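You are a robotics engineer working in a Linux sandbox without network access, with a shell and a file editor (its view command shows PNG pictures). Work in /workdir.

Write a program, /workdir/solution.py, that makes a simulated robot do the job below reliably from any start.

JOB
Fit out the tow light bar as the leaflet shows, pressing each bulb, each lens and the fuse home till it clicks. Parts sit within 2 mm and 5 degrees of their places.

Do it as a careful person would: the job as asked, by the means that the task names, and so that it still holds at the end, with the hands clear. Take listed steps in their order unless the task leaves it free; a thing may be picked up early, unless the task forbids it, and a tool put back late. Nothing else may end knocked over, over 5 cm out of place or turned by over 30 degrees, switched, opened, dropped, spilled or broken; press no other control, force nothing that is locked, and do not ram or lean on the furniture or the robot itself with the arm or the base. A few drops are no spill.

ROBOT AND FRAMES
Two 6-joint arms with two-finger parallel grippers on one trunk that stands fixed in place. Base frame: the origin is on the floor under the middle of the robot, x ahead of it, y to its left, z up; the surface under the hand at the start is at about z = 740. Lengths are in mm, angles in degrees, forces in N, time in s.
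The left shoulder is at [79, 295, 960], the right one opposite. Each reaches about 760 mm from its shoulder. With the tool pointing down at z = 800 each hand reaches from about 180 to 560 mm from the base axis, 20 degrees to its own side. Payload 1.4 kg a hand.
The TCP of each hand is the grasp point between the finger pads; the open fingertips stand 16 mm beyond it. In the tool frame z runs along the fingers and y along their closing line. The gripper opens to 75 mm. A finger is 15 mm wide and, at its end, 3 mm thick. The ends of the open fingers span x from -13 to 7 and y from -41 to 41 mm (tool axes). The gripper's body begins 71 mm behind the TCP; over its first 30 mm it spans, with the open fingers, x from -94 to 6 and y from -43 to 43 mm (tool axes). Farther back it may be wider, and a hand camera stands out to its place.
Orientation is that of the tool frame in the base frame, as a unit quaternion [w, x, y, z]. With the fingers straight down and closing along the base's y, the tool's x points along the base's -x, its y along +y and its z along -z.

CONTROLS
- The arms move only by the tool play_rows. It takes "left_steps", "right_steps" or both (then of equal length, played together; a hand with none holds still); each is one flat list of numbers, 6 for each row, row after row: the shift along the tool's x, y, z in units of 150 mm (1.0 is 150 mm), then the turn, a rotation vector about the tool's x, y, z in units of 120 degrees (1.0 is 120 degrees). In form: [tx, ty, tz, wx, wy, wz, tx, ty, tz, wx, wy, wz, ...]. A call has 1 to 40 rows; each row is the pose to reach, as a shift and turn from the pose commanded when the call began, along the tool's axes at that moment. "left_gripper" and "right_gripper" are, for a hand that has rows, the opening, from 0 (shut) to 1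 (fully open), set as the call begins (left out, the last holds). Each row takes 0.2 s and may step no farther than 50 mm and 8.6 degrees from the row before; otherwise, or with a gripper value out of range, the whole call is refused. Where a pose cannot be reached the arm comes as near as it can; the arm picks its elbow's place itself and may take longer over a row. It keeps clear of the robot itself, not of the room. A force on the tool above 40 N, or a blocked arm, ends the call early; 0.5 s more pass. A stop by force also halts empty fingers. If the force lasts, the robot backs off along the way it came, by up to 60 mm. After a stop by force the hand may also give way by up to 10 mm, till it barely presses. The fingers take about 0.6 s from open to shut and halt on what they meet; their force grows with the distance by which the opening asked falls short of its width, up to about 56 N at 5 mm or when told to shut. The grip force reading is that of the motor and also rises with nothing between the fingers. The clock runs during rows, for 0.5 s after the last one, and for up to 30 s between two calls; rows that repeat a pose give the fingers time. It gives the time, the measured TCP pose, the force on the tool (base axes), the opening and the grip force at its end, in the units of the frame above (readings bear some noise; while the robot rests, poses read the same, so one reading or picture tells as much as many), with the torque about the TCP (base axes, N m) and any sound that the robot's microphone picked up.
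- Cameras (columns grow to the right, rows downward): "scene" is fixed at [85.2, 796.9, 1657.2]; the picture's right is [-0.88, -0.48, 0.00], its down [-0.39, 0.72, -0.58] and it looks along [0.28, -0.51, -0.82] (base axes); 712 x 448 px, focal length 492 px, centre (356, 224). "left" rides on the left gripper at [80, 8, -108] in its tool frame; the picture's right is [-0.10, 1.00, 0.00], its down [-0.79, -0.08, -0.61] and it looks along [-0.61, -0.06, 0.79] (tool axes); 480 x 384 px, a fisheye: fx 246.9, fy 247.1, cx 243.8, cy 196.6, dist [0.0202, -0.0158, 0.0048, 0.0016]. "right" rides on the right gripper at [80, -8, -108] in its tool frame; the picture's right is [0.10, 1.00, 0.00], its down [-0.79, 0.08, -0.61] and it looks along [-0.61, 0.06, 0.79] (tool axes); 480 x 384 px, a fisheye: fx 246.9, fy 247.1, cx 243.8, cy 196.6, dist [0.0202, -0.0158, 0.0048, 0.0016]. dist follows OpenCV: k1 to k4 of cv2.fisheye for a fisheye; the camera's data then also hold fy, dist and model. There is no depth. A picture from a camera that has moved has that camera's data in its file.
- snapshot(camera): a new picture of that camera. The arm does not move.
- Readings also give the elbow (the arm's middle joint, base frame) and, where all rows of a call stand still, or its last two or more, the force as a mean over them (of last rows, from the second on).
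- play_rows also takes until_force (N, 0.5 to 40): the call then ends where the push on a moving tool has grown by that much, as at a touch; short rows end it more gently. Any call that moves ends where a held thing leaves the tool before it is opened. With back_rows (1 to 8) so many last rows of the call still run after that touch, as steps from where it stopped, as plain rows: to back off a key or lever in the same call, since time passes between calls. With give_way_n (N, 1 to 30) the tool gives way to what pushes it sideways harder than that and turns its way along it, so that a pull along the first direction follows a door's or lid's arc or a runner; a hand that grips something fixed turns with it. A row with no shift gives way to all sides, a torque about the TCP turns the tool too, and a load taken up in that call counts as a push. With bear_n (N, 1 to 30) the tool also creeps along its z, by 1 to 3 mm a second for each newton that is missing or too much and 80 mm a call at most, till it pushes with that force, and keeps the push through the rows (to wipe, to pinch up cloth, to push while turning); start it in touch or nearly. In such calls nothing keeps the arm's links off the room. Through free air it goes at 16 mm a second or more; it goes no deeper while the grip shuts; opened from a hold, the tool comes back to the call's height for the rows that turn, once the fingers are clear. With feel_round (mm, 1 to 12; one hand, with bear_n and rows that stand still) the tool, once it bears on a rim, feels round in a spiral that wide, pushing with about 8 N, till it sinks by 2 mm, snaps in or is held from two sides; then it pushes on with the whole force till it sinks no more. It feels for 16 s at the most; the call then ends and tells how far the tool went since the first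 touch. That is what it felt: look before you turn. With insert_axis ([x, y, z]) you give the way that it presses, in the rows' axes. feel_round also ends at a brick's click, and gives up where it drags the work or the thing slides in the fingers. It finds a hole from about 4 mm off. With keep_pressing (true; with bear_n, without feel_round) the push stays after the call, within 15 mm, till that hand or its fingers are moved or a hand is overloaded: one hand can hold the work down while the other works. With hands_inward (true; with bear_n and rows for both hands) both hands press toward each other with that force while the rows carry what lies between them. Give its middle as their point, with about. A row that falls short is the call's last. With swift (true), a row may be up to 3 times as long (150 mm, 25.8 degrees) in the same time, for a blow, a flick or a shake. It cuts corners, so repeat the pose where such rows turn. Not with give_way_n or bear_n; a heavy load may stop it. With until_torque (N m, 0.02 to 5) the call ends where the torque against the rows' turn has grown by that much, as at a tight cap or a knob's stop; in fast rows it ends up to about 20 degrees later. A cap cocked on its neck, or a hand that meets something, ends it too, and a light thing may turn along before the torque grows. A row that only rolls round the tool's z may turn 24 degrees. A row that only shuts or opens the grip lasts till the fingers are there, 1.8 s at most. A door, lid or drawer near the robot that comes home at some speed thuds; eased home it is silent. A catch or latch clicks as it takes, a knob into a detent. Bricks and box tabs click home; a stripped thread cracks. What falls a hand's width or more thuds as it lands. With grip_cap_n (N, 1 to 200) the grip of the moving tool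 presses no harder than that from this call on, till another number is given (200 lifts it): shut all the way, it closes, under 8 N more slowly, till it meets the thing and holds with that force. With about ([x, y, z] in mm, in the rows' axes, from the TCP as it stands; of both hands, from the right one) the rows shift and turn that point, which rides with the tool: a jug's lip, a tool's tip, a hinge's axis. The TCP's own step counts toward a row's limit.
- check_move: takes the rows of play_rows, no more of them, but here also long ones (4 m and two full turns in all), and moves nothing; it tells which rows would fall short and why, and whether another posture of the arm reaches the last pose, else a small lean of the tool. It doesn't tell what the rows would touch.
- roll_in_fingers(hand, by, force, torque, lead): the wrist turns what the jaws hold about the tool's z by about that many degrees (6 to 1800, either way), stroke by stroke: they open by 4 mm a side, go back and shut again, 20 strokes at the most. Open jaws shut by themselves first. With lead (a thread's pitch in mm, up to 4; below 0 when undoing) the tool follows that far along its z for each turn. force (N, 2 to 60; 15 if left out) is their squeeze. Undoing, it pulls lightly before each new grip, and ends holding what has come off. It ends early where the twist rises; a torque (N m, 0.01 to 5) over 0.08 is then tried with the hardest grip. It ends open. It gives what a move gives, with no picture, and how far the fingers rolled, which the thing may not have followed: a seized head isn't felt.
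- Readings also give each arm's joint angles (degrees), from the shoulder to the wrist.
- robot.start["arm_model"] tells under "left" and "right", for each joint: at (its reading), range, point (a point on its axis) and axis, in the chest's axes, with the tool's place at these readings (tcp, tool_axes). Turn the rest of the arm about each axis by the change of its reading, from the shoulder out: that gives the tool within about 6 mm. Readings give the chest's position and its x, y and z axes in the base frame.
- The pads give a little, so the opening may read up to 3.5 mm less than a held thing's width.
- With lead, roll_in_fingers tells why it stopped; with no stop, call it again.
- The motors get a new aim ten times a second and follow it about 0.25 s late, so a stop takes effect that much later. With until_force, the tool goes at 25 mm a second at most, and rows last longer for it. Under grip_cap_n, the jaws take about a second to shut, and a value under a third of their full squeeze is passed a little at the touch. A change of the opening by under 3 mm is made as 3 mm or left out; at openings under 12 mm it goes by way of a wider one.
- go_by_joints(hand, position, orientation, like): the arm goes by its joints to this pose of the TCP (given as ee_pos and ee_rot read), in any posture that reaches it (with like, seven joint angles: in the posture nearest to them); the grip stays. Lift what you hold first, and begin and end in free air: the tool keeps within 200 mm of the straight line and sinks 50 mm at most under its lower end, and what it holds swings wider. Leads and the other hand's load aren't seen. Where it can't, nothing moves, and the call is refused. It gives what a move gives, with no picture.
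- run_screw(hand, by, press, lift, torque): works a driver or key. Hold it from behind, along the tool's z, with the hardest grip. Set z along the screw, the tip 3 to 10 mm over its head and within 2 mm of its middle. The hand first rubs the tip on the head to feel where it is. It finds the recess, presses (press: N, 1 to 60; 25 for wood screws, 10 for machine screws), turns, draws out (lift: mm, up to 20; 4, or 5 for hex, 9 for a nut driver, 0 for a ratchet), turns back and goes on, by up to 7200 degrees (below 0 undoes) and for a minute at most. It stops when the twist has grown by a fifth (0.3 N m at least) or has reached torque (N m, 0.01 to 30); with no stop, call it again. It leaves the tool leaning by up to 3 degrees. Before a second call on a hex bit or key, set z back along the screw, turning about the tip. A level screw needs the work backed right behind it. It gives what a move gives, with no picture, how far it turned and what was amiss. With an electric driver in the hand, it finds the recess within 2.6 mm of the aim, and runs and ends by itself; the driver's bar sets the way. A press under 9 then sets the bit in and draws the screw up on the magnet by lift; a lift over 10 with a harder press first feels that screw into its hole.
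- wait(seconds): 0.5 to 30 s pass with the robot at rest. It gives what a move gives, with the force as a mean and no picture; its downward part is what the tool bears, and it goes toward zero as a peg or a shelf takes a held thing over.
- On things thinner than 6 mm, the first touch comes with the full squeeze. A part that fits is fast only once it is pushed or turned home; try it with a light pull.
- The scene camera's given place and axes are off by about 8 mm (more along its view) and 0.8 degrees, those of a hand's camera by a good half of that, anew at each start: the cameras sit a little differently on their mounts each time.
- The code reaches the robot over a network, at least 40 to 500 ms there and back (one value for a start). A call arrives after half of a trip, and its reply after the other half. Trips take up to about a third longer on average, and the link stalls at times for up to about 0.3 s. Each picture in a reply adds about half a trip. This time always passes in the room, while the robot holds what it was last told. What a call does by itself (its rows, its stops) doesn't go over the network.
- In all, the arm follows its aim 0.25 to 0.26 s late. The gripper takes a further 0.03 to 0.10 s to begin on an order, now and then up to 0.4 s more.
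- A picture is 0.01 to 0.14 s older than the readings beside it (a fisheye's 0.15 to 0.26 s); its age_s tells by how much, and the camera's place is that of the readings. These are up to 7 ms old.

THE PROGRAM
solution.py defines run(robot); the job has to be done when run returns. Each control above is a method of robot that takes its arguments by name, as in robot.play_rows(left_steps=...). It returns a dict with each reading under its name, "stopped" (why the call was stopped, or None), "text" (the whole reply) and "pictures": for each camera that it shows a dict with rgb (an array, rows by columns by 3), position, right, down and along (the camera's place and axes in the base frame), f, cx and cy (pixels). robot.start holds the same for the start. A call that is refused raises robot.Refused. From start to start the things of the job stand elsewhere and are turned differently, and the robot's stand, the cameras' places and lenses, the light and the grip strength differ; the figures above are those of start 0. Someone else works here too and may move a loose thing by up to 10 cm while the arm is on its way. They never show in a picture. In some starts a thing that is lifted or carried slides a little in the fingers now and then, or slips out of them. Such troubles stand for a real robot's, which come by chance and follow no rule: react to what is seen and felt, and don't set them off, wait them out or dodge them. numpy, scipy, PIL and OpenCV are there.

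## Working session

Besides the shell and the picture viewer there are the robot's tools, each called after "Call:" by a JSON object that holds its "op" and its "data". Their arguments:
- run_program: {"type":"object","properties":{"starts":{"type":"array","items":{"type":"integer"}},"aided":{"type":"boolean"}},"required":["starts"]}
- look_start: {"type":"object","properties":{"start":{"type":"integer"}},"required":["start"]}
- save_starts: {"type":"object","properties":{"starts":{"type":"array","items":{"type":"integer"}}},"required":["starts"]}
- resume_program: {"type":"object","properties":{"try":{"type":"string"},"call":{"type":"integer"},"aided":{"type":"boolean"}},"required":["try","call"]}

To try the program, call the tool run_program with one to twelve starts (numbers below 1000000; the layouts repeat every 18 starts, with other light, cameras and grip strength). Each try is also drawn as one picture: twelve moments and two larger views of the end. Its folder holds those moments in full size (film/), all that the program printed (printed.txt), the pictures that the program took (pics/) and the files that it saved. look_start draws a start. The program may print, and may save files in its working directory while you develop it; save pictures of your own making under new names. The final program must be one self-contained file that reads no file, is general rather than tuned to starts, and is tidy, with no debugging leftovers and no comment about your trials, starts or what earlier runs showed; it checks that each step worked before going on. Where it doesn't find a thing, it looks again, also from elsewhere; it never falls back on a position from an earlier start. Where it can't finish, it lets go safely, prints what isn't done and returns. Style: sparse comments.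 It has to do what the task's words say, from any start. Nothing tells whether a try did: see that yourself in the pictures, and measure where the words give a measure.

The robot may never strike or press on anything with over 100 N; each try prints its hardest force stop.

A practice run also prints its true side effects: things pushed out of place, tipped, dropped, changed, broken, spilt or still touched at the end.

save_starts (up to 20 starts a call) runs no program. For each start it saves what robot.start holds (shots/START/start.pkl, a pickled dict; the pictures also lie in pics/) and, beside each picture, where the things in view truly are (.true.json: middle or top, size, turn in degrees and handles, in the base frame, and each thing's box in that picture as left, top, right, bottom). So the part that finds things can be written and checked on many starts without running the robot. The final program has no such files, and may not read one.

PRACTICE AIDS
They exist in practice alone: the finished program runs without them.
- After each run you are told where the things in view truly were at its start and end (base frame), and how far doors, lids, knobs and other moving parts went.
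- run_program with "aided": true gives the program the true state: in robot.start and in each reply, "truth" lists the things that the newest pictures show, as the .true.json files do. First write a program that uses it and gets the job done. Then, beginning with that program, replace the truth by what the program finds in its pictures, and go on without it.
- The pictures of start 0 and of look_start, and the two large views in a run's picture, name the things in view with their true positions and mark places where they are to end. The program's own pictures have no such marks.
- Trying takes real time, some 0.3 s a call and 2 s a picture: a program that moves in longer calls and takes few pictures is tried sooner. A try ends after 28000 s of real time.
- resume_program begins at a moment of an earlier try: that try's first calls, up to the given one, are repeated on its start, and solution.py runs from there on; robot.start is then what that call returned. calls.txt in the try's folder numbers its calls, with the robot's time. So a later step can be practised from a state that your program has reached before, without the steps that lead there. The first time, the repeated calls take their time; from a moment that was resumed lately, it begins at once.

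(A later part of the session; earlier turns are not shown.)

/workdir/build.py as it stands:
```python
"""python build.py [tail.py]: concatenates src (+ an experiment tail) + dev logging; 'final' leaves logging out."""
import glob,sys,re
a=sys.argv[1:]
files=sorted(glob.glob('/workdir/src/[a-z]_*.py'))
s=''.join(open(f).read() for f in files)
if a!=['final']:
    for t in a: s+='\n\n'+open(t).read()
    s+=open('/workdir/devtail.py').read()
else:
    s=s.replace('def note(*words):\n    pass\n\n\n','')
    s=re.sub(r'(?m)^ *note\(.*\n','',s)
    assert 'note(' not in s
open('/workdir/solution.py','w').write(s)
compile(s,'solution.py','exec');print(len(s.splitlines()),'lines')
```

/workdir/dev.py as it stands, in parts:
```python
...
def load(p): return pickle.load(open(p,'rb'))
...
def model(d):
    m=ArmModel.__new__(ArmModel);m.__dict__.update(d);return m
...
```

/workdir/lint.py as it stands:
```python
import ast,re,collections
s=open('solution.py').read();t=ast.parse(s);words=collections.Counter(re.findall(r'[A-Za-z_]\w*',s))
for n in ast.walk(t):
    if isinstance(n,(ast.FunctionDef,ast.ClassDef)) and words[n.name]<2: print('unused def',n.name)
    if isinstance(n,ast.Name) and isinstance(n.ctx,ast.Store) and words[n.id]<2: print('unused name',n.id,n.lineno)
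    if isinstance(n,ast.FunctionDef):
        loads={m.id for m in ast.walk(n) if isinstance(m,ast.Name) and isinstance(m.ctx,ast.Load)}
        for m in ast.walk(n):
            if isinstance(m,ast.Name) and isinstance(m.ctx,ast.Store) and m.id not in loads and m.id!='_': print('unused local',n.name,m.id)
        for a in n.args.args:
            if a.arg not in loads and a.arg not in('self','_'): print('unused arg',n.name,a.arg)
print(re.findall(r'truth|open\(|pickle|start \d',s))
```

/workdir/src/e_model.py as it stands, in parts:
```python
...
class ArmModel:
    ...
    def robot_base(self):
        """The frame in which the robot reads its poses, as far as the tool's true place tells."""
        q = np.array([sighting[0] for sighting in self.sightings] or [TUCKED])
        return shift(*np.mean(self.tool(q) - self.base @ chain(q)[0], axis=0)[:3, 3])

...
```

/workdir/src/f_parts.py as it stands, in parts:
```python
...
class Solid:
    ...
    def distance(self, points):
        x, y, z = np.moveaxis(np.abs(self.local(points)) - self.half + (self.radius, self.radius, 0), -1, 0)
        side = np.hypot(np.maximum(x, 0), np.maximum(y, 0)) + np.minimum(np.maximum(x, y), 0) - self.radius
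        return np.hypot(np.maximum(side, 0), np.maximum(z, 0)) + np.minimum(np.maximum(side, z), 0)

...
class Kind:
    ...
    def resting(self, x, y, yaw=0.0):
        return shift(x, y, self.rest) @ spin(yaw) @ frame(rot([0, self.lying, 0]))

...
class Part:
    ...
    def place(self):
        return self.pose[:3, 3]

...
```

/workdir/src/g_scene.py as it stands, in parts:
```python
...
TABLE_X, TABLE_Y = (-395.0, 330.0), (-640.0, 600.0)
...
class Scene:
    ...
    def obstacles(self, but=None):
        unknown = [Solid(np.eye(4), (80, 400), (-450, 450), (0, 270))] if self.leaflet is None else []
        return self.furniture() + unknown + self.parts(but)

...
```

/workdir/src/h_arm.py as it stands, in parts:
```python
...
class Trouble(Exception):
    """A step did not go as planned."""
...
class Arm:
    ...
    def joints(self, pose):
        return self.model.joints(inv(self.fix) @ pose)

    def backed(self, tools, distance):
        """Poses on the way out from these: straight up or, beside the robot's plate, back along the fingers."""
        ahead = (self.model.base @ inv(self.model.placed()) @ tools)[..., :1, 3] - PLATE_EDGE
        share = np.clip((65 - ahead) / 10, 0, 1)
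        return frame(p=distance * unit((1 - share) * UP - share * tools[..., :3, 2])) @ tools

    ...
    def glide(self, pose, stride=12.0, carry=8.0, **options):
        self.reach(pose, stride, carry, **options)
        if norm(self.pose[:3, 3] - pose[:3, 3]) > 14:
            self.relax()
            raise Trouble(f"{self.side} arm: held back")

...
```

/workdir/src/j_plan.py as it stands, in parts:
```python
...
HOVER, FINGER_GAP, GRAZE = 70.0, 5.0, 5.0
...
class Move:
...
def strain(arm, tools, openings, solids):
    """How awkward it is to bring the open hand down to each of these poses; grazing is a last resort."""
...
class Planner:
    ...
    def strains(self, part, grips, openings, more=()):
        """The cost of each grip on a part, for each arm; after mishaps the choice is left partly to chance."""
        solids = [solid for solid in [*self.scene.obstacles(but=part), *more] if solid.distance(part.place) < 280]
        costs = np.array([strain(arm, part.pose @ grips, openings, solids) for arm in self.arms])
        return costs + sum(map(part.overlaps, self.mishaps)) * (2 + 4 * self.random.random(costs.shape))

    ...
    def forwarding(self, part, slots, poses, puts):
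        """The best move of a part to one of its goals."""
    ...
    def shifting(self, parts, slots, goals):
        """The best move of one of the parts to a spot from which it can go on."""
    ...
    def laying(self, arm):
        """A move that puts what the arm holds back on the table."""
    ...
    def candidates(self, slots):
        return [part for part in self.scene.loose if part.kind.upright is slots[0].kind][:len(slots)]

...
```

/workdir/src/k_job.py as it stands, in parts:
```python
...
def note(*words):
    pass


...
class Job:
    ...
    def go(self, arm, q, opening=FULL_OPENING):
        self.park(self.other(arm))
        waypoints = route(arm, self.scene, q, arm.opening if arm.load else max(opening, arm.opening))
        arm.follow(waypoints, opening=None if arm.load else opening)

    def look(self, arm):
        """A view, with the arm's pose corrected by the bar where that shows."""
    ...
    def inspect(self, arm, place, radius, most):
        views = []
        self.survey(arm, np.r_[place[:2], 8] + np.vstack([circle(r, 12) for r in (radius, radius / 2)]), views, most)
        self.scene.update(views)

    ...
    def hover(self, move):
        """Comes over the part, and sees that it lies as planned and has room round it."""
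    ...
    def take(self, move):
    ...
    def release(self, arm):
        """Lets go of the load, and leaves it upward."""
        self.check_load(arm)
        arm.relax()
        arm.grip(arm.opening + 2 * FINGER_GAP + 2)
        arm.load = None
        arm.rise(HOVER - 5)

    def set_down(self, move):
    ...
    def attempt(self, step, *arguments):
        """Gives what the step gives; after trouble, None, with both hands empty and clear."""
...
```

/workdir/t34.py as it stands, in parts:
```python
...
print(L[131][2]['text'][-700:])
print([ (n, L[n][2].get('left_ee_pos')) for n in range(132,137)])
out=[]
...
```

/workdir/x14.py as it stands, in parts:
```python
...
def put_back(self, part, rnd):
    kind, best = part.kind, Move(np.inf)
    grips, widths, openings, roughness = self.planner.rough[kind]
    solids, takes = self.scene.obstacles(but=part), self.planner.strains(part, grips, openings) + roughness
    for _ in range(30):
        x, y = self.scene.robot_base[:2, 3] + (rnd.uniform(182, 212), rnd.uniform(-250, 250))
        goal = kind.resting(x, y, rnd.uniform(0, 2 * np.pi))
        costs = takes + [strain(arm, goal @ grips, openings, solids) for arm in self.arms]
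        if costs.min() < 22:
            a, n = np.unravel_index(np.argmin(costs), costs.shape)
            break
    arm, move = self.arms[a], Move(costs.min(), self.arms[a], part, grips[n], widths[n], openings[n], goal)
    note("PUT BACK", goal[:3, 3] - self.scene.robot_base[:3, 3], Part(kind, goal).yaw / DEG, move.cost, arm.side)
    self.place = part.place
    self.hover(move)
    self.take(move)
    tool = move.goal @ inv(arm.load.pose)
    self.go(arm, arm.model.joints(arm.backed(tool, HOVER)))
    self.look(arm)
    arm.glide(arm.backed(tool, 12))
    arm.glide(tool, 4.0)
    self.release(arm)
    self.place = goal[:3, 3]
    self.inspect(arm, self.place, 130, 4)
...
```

```bash
cd /workdir; cat > x16.py <<'E'
# experiment: parts are laid by the robot's plate and fetched from there
def put_back(self, part, rnd):
    kind = part.kind
    grips, widths, openings, roughness = self.planner.rough[kind]
    solids, takes = self.scene.obstacles(but=part), self.planner.strains(part, grips, openings) + roughness
    for _ in range(20):
        x, y = self.scene.robot_base[:2, 3] + (rnd.uniform(188, 228), rnd.uniform(-350, 350))
        goal = kind.resting(x, y, rnd.uniform(0, 2 * np.pi))
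        if x < TABLE_X[0] + 22 or min(s.distance(goal[:3, 3]) for s in self.scene.parts(but=part)) < 60: continue
        costs = takes + [strain(arm, goal @ grips, openings, solids) for arm in self.arms]
        if costs.min() < 14:
            a, n = np.unravel_index(np.argmin(costs), costs.shape)
            break
    else:
        raise Trouble("no place by the plate")
    arm, move = self.arms[a], Move(costs.min(), self.arms[a], part, grips[n], widths[n], openings[n], goal)
    note("PUT BACK", kind.name, goal[:3, 3] - self.scene.robot_base[:3, 3], move.cost, arm.side)
    self.place = part.place
    self.hover(move)
    self.take(move)
    tool = move.goal @ inv(arm.load.pose)
    self.go(arm, arm.model.joints(arm.backed(tool, HOVER)))
    self.look(arm)
    arm.glide(arm.backed(tool, 12))
    arm.glide(tool, 4.0)
    self.release(arm)
    self.place = goal[:3, 3]
    self.inspect(arm, self.place, 90, 3)
    return True
def work(self):
    self.attempt(self.begin)
    rnd = np.random.default_rng(int(abs(self.arms[0].robot.start['left_ee_pos'][0] * 10)))
    ahead = lambda p: p.place[0] - self.scene.robot_base[0, 3]
    for slots in [self.steps[n] for n in (0, 1, 3, 5, 1)]:
        parts = self.planner.candidates(slots)
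        if not parts or not self.attempt(put_back, self, min(parts, key=lambda p: norm(p.place[:2] - (-230, 0))), rnd): continue
        for _ in range(3):
            parts = [p for p in self.planner.candidates(slots) if norm(p.place - self.place) < 70 and ahead(p) < 240]
            if not parts:
                note("NOT SEEN"); break
            goals = self.planner.goals(parts[0].kind, slots)
            move = min(self.planner.forwarding(parts[0], slots, *goals), self.planner.shifting(parts[:1], slots, goals), key=lambda m: m.cost)
            if not np.isfinite(move.cost):
                note("NO WAY", ahead(parts[0])); break
            note("FETCH", parts[0].kind.name, ahead(parts[0]), move.arm.side, move.cost, bool(move.slot))
            def fetch():
                self.place = move.part.place
                self.hover(move); self.take(move)
                self.set_down(self.planner.laying(move.arm) if move.slot else move)
                return True
            if self.attempt(fetch):
                note("FETCHED"); break
            self.planner.mishaps.append(copy.copy(move.part))
            self.attempt(self.inspect, move.arm, self.place, 130, 4)
Job.work = work
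E
python build.py x16.py
```

```text
2038 lines
```

Call:
{"op": "run_program", "data": {"starts": [511,500,503,506]}}

```text
start 511: the program ran to its end; ended at 581 s after 276 calls; force stops 0; side effects: none; picture: runs/043_start511/film.png
truly, at the start (base frame, mm): reflector cup middle [588.0, 252.0, 748.0], turned -57.0 degrees; reflector cup middle [335.0, 139.0, 748.0], turned 87.0 degrees; reflector cup middle [273.0, -473.0, 748.0], turned -152.0 degrees; reflector cup middle [292.0, 320.0, 748.0], turned -57.0 degrees; reflector cup middle [444.0, -447.0, 748.0], turned 87.0 degrees; push-in bulb middle [354.0, -75.0, 751.0], turned 104.0 degrees; amber beehive lens middle [243.0, -346.0, 768.0], turned 68.0 degrees; push-in bulb middle [250.0, 26.0, 751.0], turned -59.0 degrees; red beehive lens middle [578.0, 40.0, 768.0], turned 125.0 degrees; push-in bulb middle [267.0, -129.0, 751.0], turned -148.0 degrees; white beehive lens middle [351.0, -407.0, 768.0], turned 96.0 degrees; push-in bulb middle [259.0, -69.0, 751.0], turned -52.0 degrees; red beehive lens middle [606.0, -413.0, 768.0], turned -37.0 degrees; push-in bulb middle [407.0, -249.0, 751.0], turned 120.0 degrees; amber beehive lens middle [415.0, 203.0, 768.0], turned 152.0 degrees; green fuse middle [314.0, 25.0, 744.0], turned -13.0 degrees
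truly, at the end (base frame, mm): reflector cup middle [588.0, 252.0, 748.0], turned -57.0 degrees; reflector cup middle [234.0, 246.0, 748.0], turned -154.0 degrees; reflector cup middle [273.0, -473.0, 748.0], turned -152.0 degrees; reflector cup middle [292.0, 320.0, 748.0], turned -57.0 degrees; reflector cup middle [444.0, -447.0, 748.0], turned 87.0 degrees; push-in bulb middle [354.0, -75.0, 751.0], turned 104.0 degrees; amber beehive lens middle [243.0, -346.0, 768.0], turned 68.0 degrees; push-in bulb middle [255.0, 136.0, 751.0], turned 51.0 degrees; red beehive lens middle [578.0, 40.0, 768.0], turned 125.0 degrees; push-in bulb middle [267.0, -129.0, 751.0], turned -148.0 degrees; white beehive lens middle [351.0, -407.0, 768.0], turned 96.0 degrees; push-in bulb middle [286.0, 55.0, 751.0], turned 168.0 degrees; red beehive lens middle [606.0, -413.0, 768.0], turned -37.0 degrees; push-in bulb middle [407.0, -249.0, 751.0], turned 120.0 degrees; amber beehive lens middle [415.0, 203.0, 768.0], turned 152.0 degrees; green fuse middle [289.0, -238.0, 744.0], turned 120.0 degrees
All parts are fitted.

start 500: the program ran to its end; ended at 516 s after 265 calls; force stops 0; side effects: none; picture: runs/043_start500/film.png
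truly, at the start (base frame, mm): reflector cup middle [657.0, 323.0, 748.0], turned 119.0 degrees; reflector cup middle [325.0, 380.0, 748.0], turned -70.0 degrees; reflector cup middle [474.0, -269.0, 748.0], turned 21.0 degrees; reflector cup middle [479.0, 230.0, 748.0], turned -150.0 degrees; reflector cup middle [278.0, -273.0, 748.0], turned -92.0 degrees; push-in bulb middle [383.0, -279.0, 751.0], turned -124.0 degrees; amber beehive lens middle [495.0, -411.0, 768.0], turned 41.0 degrees; push-in bulb middle [336.0, 134.0, 751.0], turned -177.0 degrees; red beehive lens middle [572.0, 265.0, 768.0], turned -47.0 degrees; push-in bulb middle [336.0, -57.0, 751.0], turned 89.0 degrees; white beehive lens middle [515.0, -530.0, 768.0], turned 83.0 degrees; push-in bulb middle [492.0, 55.0, 751.0], turned -142.0 degrees; red beehive lens middle [304.0, -152.0, 768.0], turned 42.0 degrees; push-in bulb middle [393.0, -158.0, 751.0], turned -109.0 degrees; amber beehive lens middle [415.0, 337.0, 768.0], turned 60.0 degrees; green fuse middle [635.0, -89.0, 744.0], turned 156.0 degrees
truly, at the end (base frame, mm): reflector cup middle [657.0, 323.0, 748.0], turned 119.0 degrees; reflector cup middle [325.0, 380.0, 748.0], turned -70.0 degrees; reflector cup middle [474.0, -269.0, 748.0], turned 21.0 degrees; reflector cup middle [479.0, 230.0, 748.0], turned -150.0 degrees; reflector cup middle [267.0, -335.0, 748.0], turned -43.0 degrees; push-in bulb middle [383.0, -279.0, 751.0], turned -124.0 degrees; amber beehive lens middle [495.0, -411.0, 768.0], turned 41.0 degrees; push-in bulb middle [336.0, 134.0, 751.0], turned -177.0 degrees; red beehive lens middle [572.0, 265.0, 768.0], turned -47.0 degrees; push-in bulb middle [364.0, -404.0, 751.0], turned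 179.0 degrees; white beehive lens middle [515.0, -530.0, 768.0], turned 83.0 degrees; push-in bulb middle [492.0, 55.0, 751.0], turned -142.0 degrees; red beehive lens middle [243.0, 186.0, 768.0], turned -22.0 degrees; push-in bulb middle [238.0, -161.0, 751.0], turned -78.0 degrees; amber beehive lens middle [415.0, 337.0, 768.0], turned 60.0 degrees; green fuse middle [635.0, -89.0, 744.0], turned 156.0 degrees
All parts are fitted.

start 503: the program ran to its end; ended at 622 s after 322 calls; force stops 0; side effects: none; picture: runs/043_start503/film.png
truly, at the start (base frame, mm): reflector cup middle [554.0, 72.0, 748.0], turned 66.0 degrees; reflector cup middle [477.0, 162.0, 748.0], turned -169.0 degrees; reflector cup middle [505.0, -525.0, 748.0], turned 93.0 degrees; reflector cup middle [468.0, 98.0, 748.0], turned 98.0 degrees; reflector cup middle [424.0, -553.0, 748.0], turned 110.0 degrees; push-in bulb middle [292.0, -62.0, 751.0], turned 16.0 degrees; amber beehive lens middle [534.0, -636.0, 768.0], turned 4.0 degrees; push-in bulb middle [371.0, -49.0, 751.0], turned -177.0 degrees; red beehive lens middle [494.0, 267.0, 768.0], turned 2.0 degrees; push-in bulb middle [486.0, -261.0, 751.0], turned 179.0 degrees; white beehive lens middle [324.0, -230.0, 768.0], turned -48.0 degrees; push-in bulb middle [622.0, -355.0, 751.0], turned 102.0 degrees; red beehive lens middle [283.0, -447.0, 768.0], turned -16.0 degrees; push-in bulb middle [493.0, -109.0, 751.0], turned 91.0 degrees; amber beehive lens middle [352.0, -117.0, 768.0], turned 88.0 degrees; green fuse middle [623.0, -288.0, 744.0], turned -180.0 degrees
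truly, at the end (base frame, mm): reflector cup middle [554.0, 72.0, 748.0], turned 66.0 degrees; reflector cup middle [477.0, 162.0, 748.0], turned -169.0 degrees; reflector cup middle [505.0, -525.0, 748.0], turned 93.0 degrees; reflector cup middle [286.0, 144.0, 748.0], turned -25.0 degrees; reflector cup middle [424.0, -553.0, 748.0], turned 110.0 degrees; push-in bulb middle [356.0, 232.0, 751.0], turned 154.0 degrees; amber beehive lens middle [534.0, -636.0, 768.0], turned 4.0 degrees; push-in bulb middle [370.0, -43.0, 751.0], turned 116.0 degrees; red beehive lens middle [570.0, 235.0, 768.0], turned 5.0 degrees; push-in bulb middle [486.0, -261.0, 751.0], turned 179.0 degrees; white beehive lens middle [324.0, -230.0, 768.0], turned -48.0 degrees; push-in bulb middle [622.0, -355.0, 751.0], turned 102.0 degrees; red beehive lens middle [245.0, -315.0, 768.0], turned -109.0 degrees; push-in bulb middle [493.0, -109.0, 751.0], turned 91.0 degrees; amber beehive lens middle [352.0, -117.0, 768.0], turned 88.0 degrees; green fuse middle [623.0, -288.0, 744.0], turned -180.0 degrees
All parts are fitted.

start 506: the program ran to its end; ended at 538 s after 276 calls; force stops 0; side effects: none; picture: runs/043_start506/film.png
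truly, at the start (base frame, mm): reflector cup middle [302.0, 140.0, 748.0], turned 113.0 degrees; reflector cup middle [323.0, 393.0, 748.0], turned 40.0 degrees; reflector cup middle [285.0, -217.0, 748.0], turned -139.0 degrees; reflector cup middle [632.0, 475.0, 748.0], turned -122.0 degrees; reflector cup middle [380.0, -300.0, 748.0], turned 81.0 degrees; push-in bulb middle [400.0, 16.0, 751.0], turned -119.0 degrees; amber beehive lens middle [482.0, -462.0, 768.0], turned -180.0 degrees; push-in bulb middle [343.0, 6.0, 751.0], turned 122.0 degrees; red beehive lens middle [606.0, 338.0, 768.0], turned -179.0 degrees; push-in bulb middle [299.0, -128.0, 751.0], turned -115.0 degrees; white beehive lens middle [385.0, -211.0, 768.0], turned -81.0 degrees; push-in bulb middle [289.0, -365.0, 751.0], turned -135.0 degrees; red beehive lens middle [636.0, -304.0, 768.0], turned -59.0 degrees; push-in bulb middle [567.0, -5.0, 751.0], turned -26.0 degrees; amber beehive lens middle [274.0, 217.0, 768.0], turned -7.0 degrees; green fuse middle [594.0, -128.0, 744.0], turned 129.0 degrees
truly, at the end (base frame, mm): reflector cup middle [236.0, 315.0, 748.0], turned -71.0 degrees; reflector cup middle [323.0, 393.0, 748.0], turned 40.0 degrees; reflector cup middle [285.0, -217.0, 748.0], turned -139.0 degrees; reflector cup middle [632.0, 475.0, 748.0], turned -122.0 degrees; reflector cup middle [380.0, -300.0, 748.0], turned 81.0 degrees; push-in bulb middle [308.0, 103.0, 751.0], turned 79.0 degrees; amber beehive lens middle [482.0, -462.0, 768.0], turned -180.0 degrees; push-in bulb middle [346.0, -447.0, 751.0], turned -173.0 degrees; red beehive lens middle [235.0, -83.0, 768.0], turned 30.0 degrees; push-in bulb middle [299.0, -128.0, 751.0], turned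 -115.0 degrees; white beehive lens middle [385.0, -211.0, 768.0], turned -81.0 degrees; push-in bulb middle [289.0, -365.0, 751.0], turned -135.0 degrees; red beehive lens middle [636.0, -304.0, 768.0], turned -59.0 degrees; push-in bulb middle [567.0, -5.0, 751.0], turned -26.0 degrees; amber beehive lens middle [274.0, 217.0, 768.0], turned -7.0 degrees; green fuse middle [594.0, -128.0, 744.0], turned 129.0 degrees
All parts are fitted.
```

```bash
cd /workdir; for r in runs/043_*; do echo $r; grep "PUT BACK\|FETCH\|TROUBLE\|NO WAY\|NOT SEEN" $r/log.txt | cut -c1-150; done
```

```text
runs/043_start500
70 PUT BACK cup [211.8 -229.5 755.9] 0.83 right
95 FETCH cup 211.39 right 9.02 False
115 FETCHED
115 PUT BACK bulb [227.2 -246.0 754.4] 1.06 right
143 FETCH bulb 227.83 right 10.03 False
164 FETCHED
164 PUT BACK red lens [192.2 -38.9 757.9] 5.75 right
189 FETCH red lens 187.95 left 10.26 False
212 FETCHED
212 TROUBLE no place by the plate
215 PUT BACK bulb [225.3 -93.5 754.4] 8.22 right
244 FETCH bulb 230.30 right 0.25 True
264 FETCHED
runs/043_start503
115 PUT BACK cup [225.1 27.4 758.6] 1.14 left
145 FETCH cup 223.32 left 8.03 False
164 FETCHED
164 PUT BACK bulb [206.3 -185.6 757.1] 8.57 right
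189 FETCH bulb 213.76 left 11.86 False
215 FETCHED
215 PUT BACK red lens [190.3 -166.4 760.6] 13.35 right
247 FETCH red lens 190.70 right 23.04 False
267 FETCHED
267 TROUBLE no place by the plate
270 PUT BACK bulb [226.6 287.3 757.1] 8.24 left
298 FETCH bulb 220.33 left 10.45 False
321 FETCHED
runs/043_start506
70 PUT BACK cup [219.7 330.1 757.2] 1.22 left
97 FETCH cup 220.42 left 6.69 True
118 FETCHED
118 PUT BACK bulb [203.6 28.3 755.7] 6.38 left
146 FETCH bulb 203.38 right 11.51 False
175 FETCHED
175 PUT BACK red lens [221.5 -129.8 759.2] 5.00 left
201 FETCH red lens 220.31 right 5.73 True
224 FETCHED
224 TROUBLE no place by the plate
227 PUT BACK bulb [219.6 9.4 755.7] 12.02 right
255 FETCH bulb 217.58 right 9.22 False
274 FETCHED
runs/043_start511
77 PUT BACK cup [205.9 225.7 755.2] 1.73 left
105 FETCH cup 204.26 left 7.52 True
125 FETCHED
125 PUT BACK bulb [214.2 160.5 753.7] 10.87 left
149 FETCH bulb 212.72 left 0.74 True
172 FETCHED
172 TROUBLE no place by the plate
175 PUT BACK fuse [218.8 19.0 745.6] 1.19 left
202 FETCH fuse 217.10 right 8.77 True
228 FETCHED
228 PUT BACK bulb [223.9 -36.9 753.7] 1.12 right
252 FETCH bulb 224.41 right 10.21 False
274 FETCHED
```

```bash
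cd /workdir; python build.py final; python lint.py; cp solution.py bak/final_d.py; rm -rf bak/src13; cp -r src bak/src13; diff bak/final_c.py solution.py; awk 'length>130' solution.py | wc -l; grep -n "open(\|pickle\|note(\|truth" solution.py
```

```text
1911 lines
unused def run
[]
714c714,715
< FALLEN = (CUP_ON_EDGE, CUP_OVERTURNED, *fallen_lens(WHITE), *fallen_lens(RED), *fallen_lens(AMBER), *STANDING)
---
> ROLLING, ON_DOME = zip(*map(fallen_lens, (WHITE, RED, AMBER)))
> FALLEN = (CUP_ON_EDGE, CUP_OVERTURNED, *ROLLING, *ON_DOME, *STANDING)
753c754
< RACK_TOP, LEAFLET_LEAN = 19.0, 30 * DEG
---
> RACK_TOP, LEAFLET_LEAN, PLATE_EDGE = 19.0, 30 * DEG, 165.0
757,758c758,759
<     """The robot's mounting plate and shoulders."""
<     return [Solid(base, (-200, 165), (-445, 445), (845, 905))] + [
---
>     """The robot's mounting plate, post and shoulders."""
>     return [Solid(base, (-200, PLATE_EDGE), (-445, 445), (794, 905)), Solid(base @ shift(-35), *rod(40, 900, 1700))] + [
1017a1019,1024
>     def backed(self, tools, distance):
>         """Poses on the way out from these: straight up or, beside the robot's plate, back along the fingers."""
>         ahead = (self.model.base @ inv(self.model.placed()) @ tools)[..., :1, 3] - PLATE_EDGE
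>         share = np.clip((65 - ahead) / 10, 0, 1)
>         return frame(p=distance * unit((1 - share) * UP - share * tools[..., :3, 2])) @ tools
> 
1058c1065
<         """Straight up, at first only so far that nothing is torn if the hand is caught."""
---
>         """Backs out, at first only so far that nothing is torn if the hand is caught."""
1060,1061c1067,1068
<         self.glide(shift(z=22) @ start, 6.0, 0.0)
<         self.glide(shift(z=height) @ start)
---
>         self.glide(self.backed(start, 22), 6.0, 0.0)
>         self.glide(self.backed(start, height))
1263c1270
<     """How awkward it is to bring the open hand straight down to each of these poses; grazing is a last resort."""
---
>     """How awkward it is to bring the open hand down to each of these poses; grazing is a last resort."""
1270c1277
<     q = arm.model.joints(np.array([tools, shift(z=HOVER) @ tools]))
---
>     q = arm.model.joints(np.array([tools, arm.backed(tools, HOVER)]))
1279c1286
<         gap[clear] = np.minimum(gap[clear], room(shift(z=rise) @ tools[clear], balls[clear], solids))
---
>         gap[clear] = np.minimum(gap[clear], room(arm.backed(tools[clear], rise), balls[clear], solids))
1307c1314,1315
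<         points = points[(points[:, 0] > TABLE_X[0] + 70) & (np.abs(points[:, 1]) < 520)]
---
>         nearest = max(TABLE_X[0], self.scene.robot_base[0, 3] + PLATE_EDGE) + 70
>         points = points[(points[:, 0] > nearest) & (np.abs(points[:, 1]) < 520)]
1350,1362c1358,1374
<     def is_far(self, part):
<         return all(norm((part.pose - arm.model.placed())[:2, 3]) > 665 for arm in self.arms)
< 
<     def dragging(self, cup):
<         """A last resort, as it may tip the cup: draws it nearer with the shut fingertips inside it."""
<         moves, solids = [Move(np.inf)], self.scene.obstacles(but=cup)
<         for heading in np.arange(-80, 81, 10) * DEG:
<             start = shift(*cup.place) @ spin(heading)
<             way = np.outer(np.linspace(0.2, 1, 5), -DRAG * start[:3, 0])
<             if min(solid.distance(cup.place + way).min() for solid in solids) > CUP.width / 2 + 4:
<                 grips, moved = inv(cup.pose) @ start @ HOOKS, Part(CUP, shift(*way[-1]) @ cup.pose)
<                 costs = (self.strains(cup, grips, PRESS_OPENING)
<                          + [strain(arm, moved.pose @ grips, PRESS_OPENING, solids) for arm in self.arms]) / 2
---
>     def strokes(self, part):
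>         """Headings of the fingers and of the pull that may free a far cup, or a lens that has rolled to the plate."""
>         if part.kind is CUP and all(norm((part.pose - arm.model.placed())[:2, 3]) > 665 for arm in self.arms):
>             return [(heading, heading + np.pi) for heading in np.arange(-80, 81, 10) * DEG]
>         if part.kind in ROLLING and part.place[0] - self.scene.robot_base[0, 3] < PLATE_EDGE + 55:
>             return itertools.product(part.yaw + np.arange(-40, 41, 20) * DEG, np.array([0, -25, 25]) * DEG)
>         return []
> 
>     def dragging(self, part):
>         """A last resort, as it may tip the part: draws it within reach with the shut fingertips inside it."""
>         moves, solids = [Move(np.inf)], self.scene.obstacles(but=part)
>         for heading, pull in self.strokes(part):
>             way = np.outer(np.linspace(0.4, 1, 4), DRAG * spin(pull)[:3, 0])
>             if min(solid.distance(part.place + way).min() for solid in solids) > part.kind.width / 2 + 4:
>                 grips, goal = inv(part.pose) @ shift(*part.place) @ spin(heading) @ HOOKS, shift(*way[-1]) @ part.pose
>                 costs = (self.strains(part, grips, PRESS_OPENING)
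>                          + [strain(arm, goal @ grips, PRESS_OPENING, solids) for arm in self.arms]) / 2
1364c1376
<                 moves.append(Move(costs.min() + 6 * self.DETOUR, self.arms[arm], cup, grips[n], 0, PRESS_OPENING, moved.pose))
---
>                 moves.append(Move(costs.min() + 6 * self.DETOUR, self.arms[arm], part, grips[n], 0, PRESS_OPENING, goal))
1422,1423c1434
<             moves.append(self.shifting(parts, slots, goals))
<             moves += [self.dragging(part) for part in parts if kind is CUP and self.is_far(part)]
---
>             moves += [self.shifting(parts, slots, goals), *map(self.dragging, parts)]
1588c1599
<             tools = np.array([shift(z=rise) @ part.pose @ move.grip for rise in RISES])
---
>             tools = np.array([arm.backed(part.pose @ move.grip, rise) for rise in RISES])
1592,1593c1603,1605
<         above = arm.model.joints(shift(z=HOVER) @ planned @ move.grip)
<         self.go(arm, above)
---
>         above = arm.model.joints(arm.backed(planned @ move.grip, HOVER))
>         opening = FULL_OPENING if move.width else move.opening
>         self.go(arm, above, opening)
1597c1609
<             self.go(arm, above)
---
>             self.go(arm, above, opening)
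1608,1609c1620,1621
<             arm.glide(shift(z=height) @ tool, 8.0)
<             arm.settle(shift(z=height) @ tool, within)
---
>             arm.glide(arm.backed(tool, height), 8.0)
>             arm.settle(arm.backed(tool, height), within)
1616c1628
<         arm.glide(shift(z=HOVER - 10) @ tool, opening=move.opening)
---
>         arm.glide(arm.backed(tool, HOVER - 10), opening=move.opening)
1627c1639
<         arm.glide(shift(z=HOVER) @ tool)
---
>         arm.glide(arm.backed(tool, HOVER))
1630c1642
<         """Draws a far cup nearer, or tips a standing fuse over, by a stroke of the shut fingers."""
---
>         """Draws a part within reach, or tips a standing fuse over, by a stroke of the shut fingers."""
1634,1635c1646,1649
<         for tool in shift(z=HOVER - 20) @ start, start, end, shift(z=HOVER - 10) @ end:
<             move.arm.glide(tool, 6.0, opening=PRESS_OPENING)
---
>         above = move.arm.backed(start, HOVER - 15)
>         move.arm.grip(PRESS_OPENING)
>         for tool in above, start, end, end @ inv(start) @ above:
>             move.arm.glide(tool, 6.0)
1828c1842
<             higher = shift(z=min(30, 135 - arm.pose[2, 3])) @ arm.pose
---
>             higher = arm.backed(arm.pose, min(30, 135 - arm.pose[2, 3]))
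0
```

```bash
cd /workdir && cmp solution.py bak/final_d.py && echo same && wc -l solution.py && python lint.py 2>&1 | tail -5
```

```text
same
1911 solution.py
unused def run
[]
```

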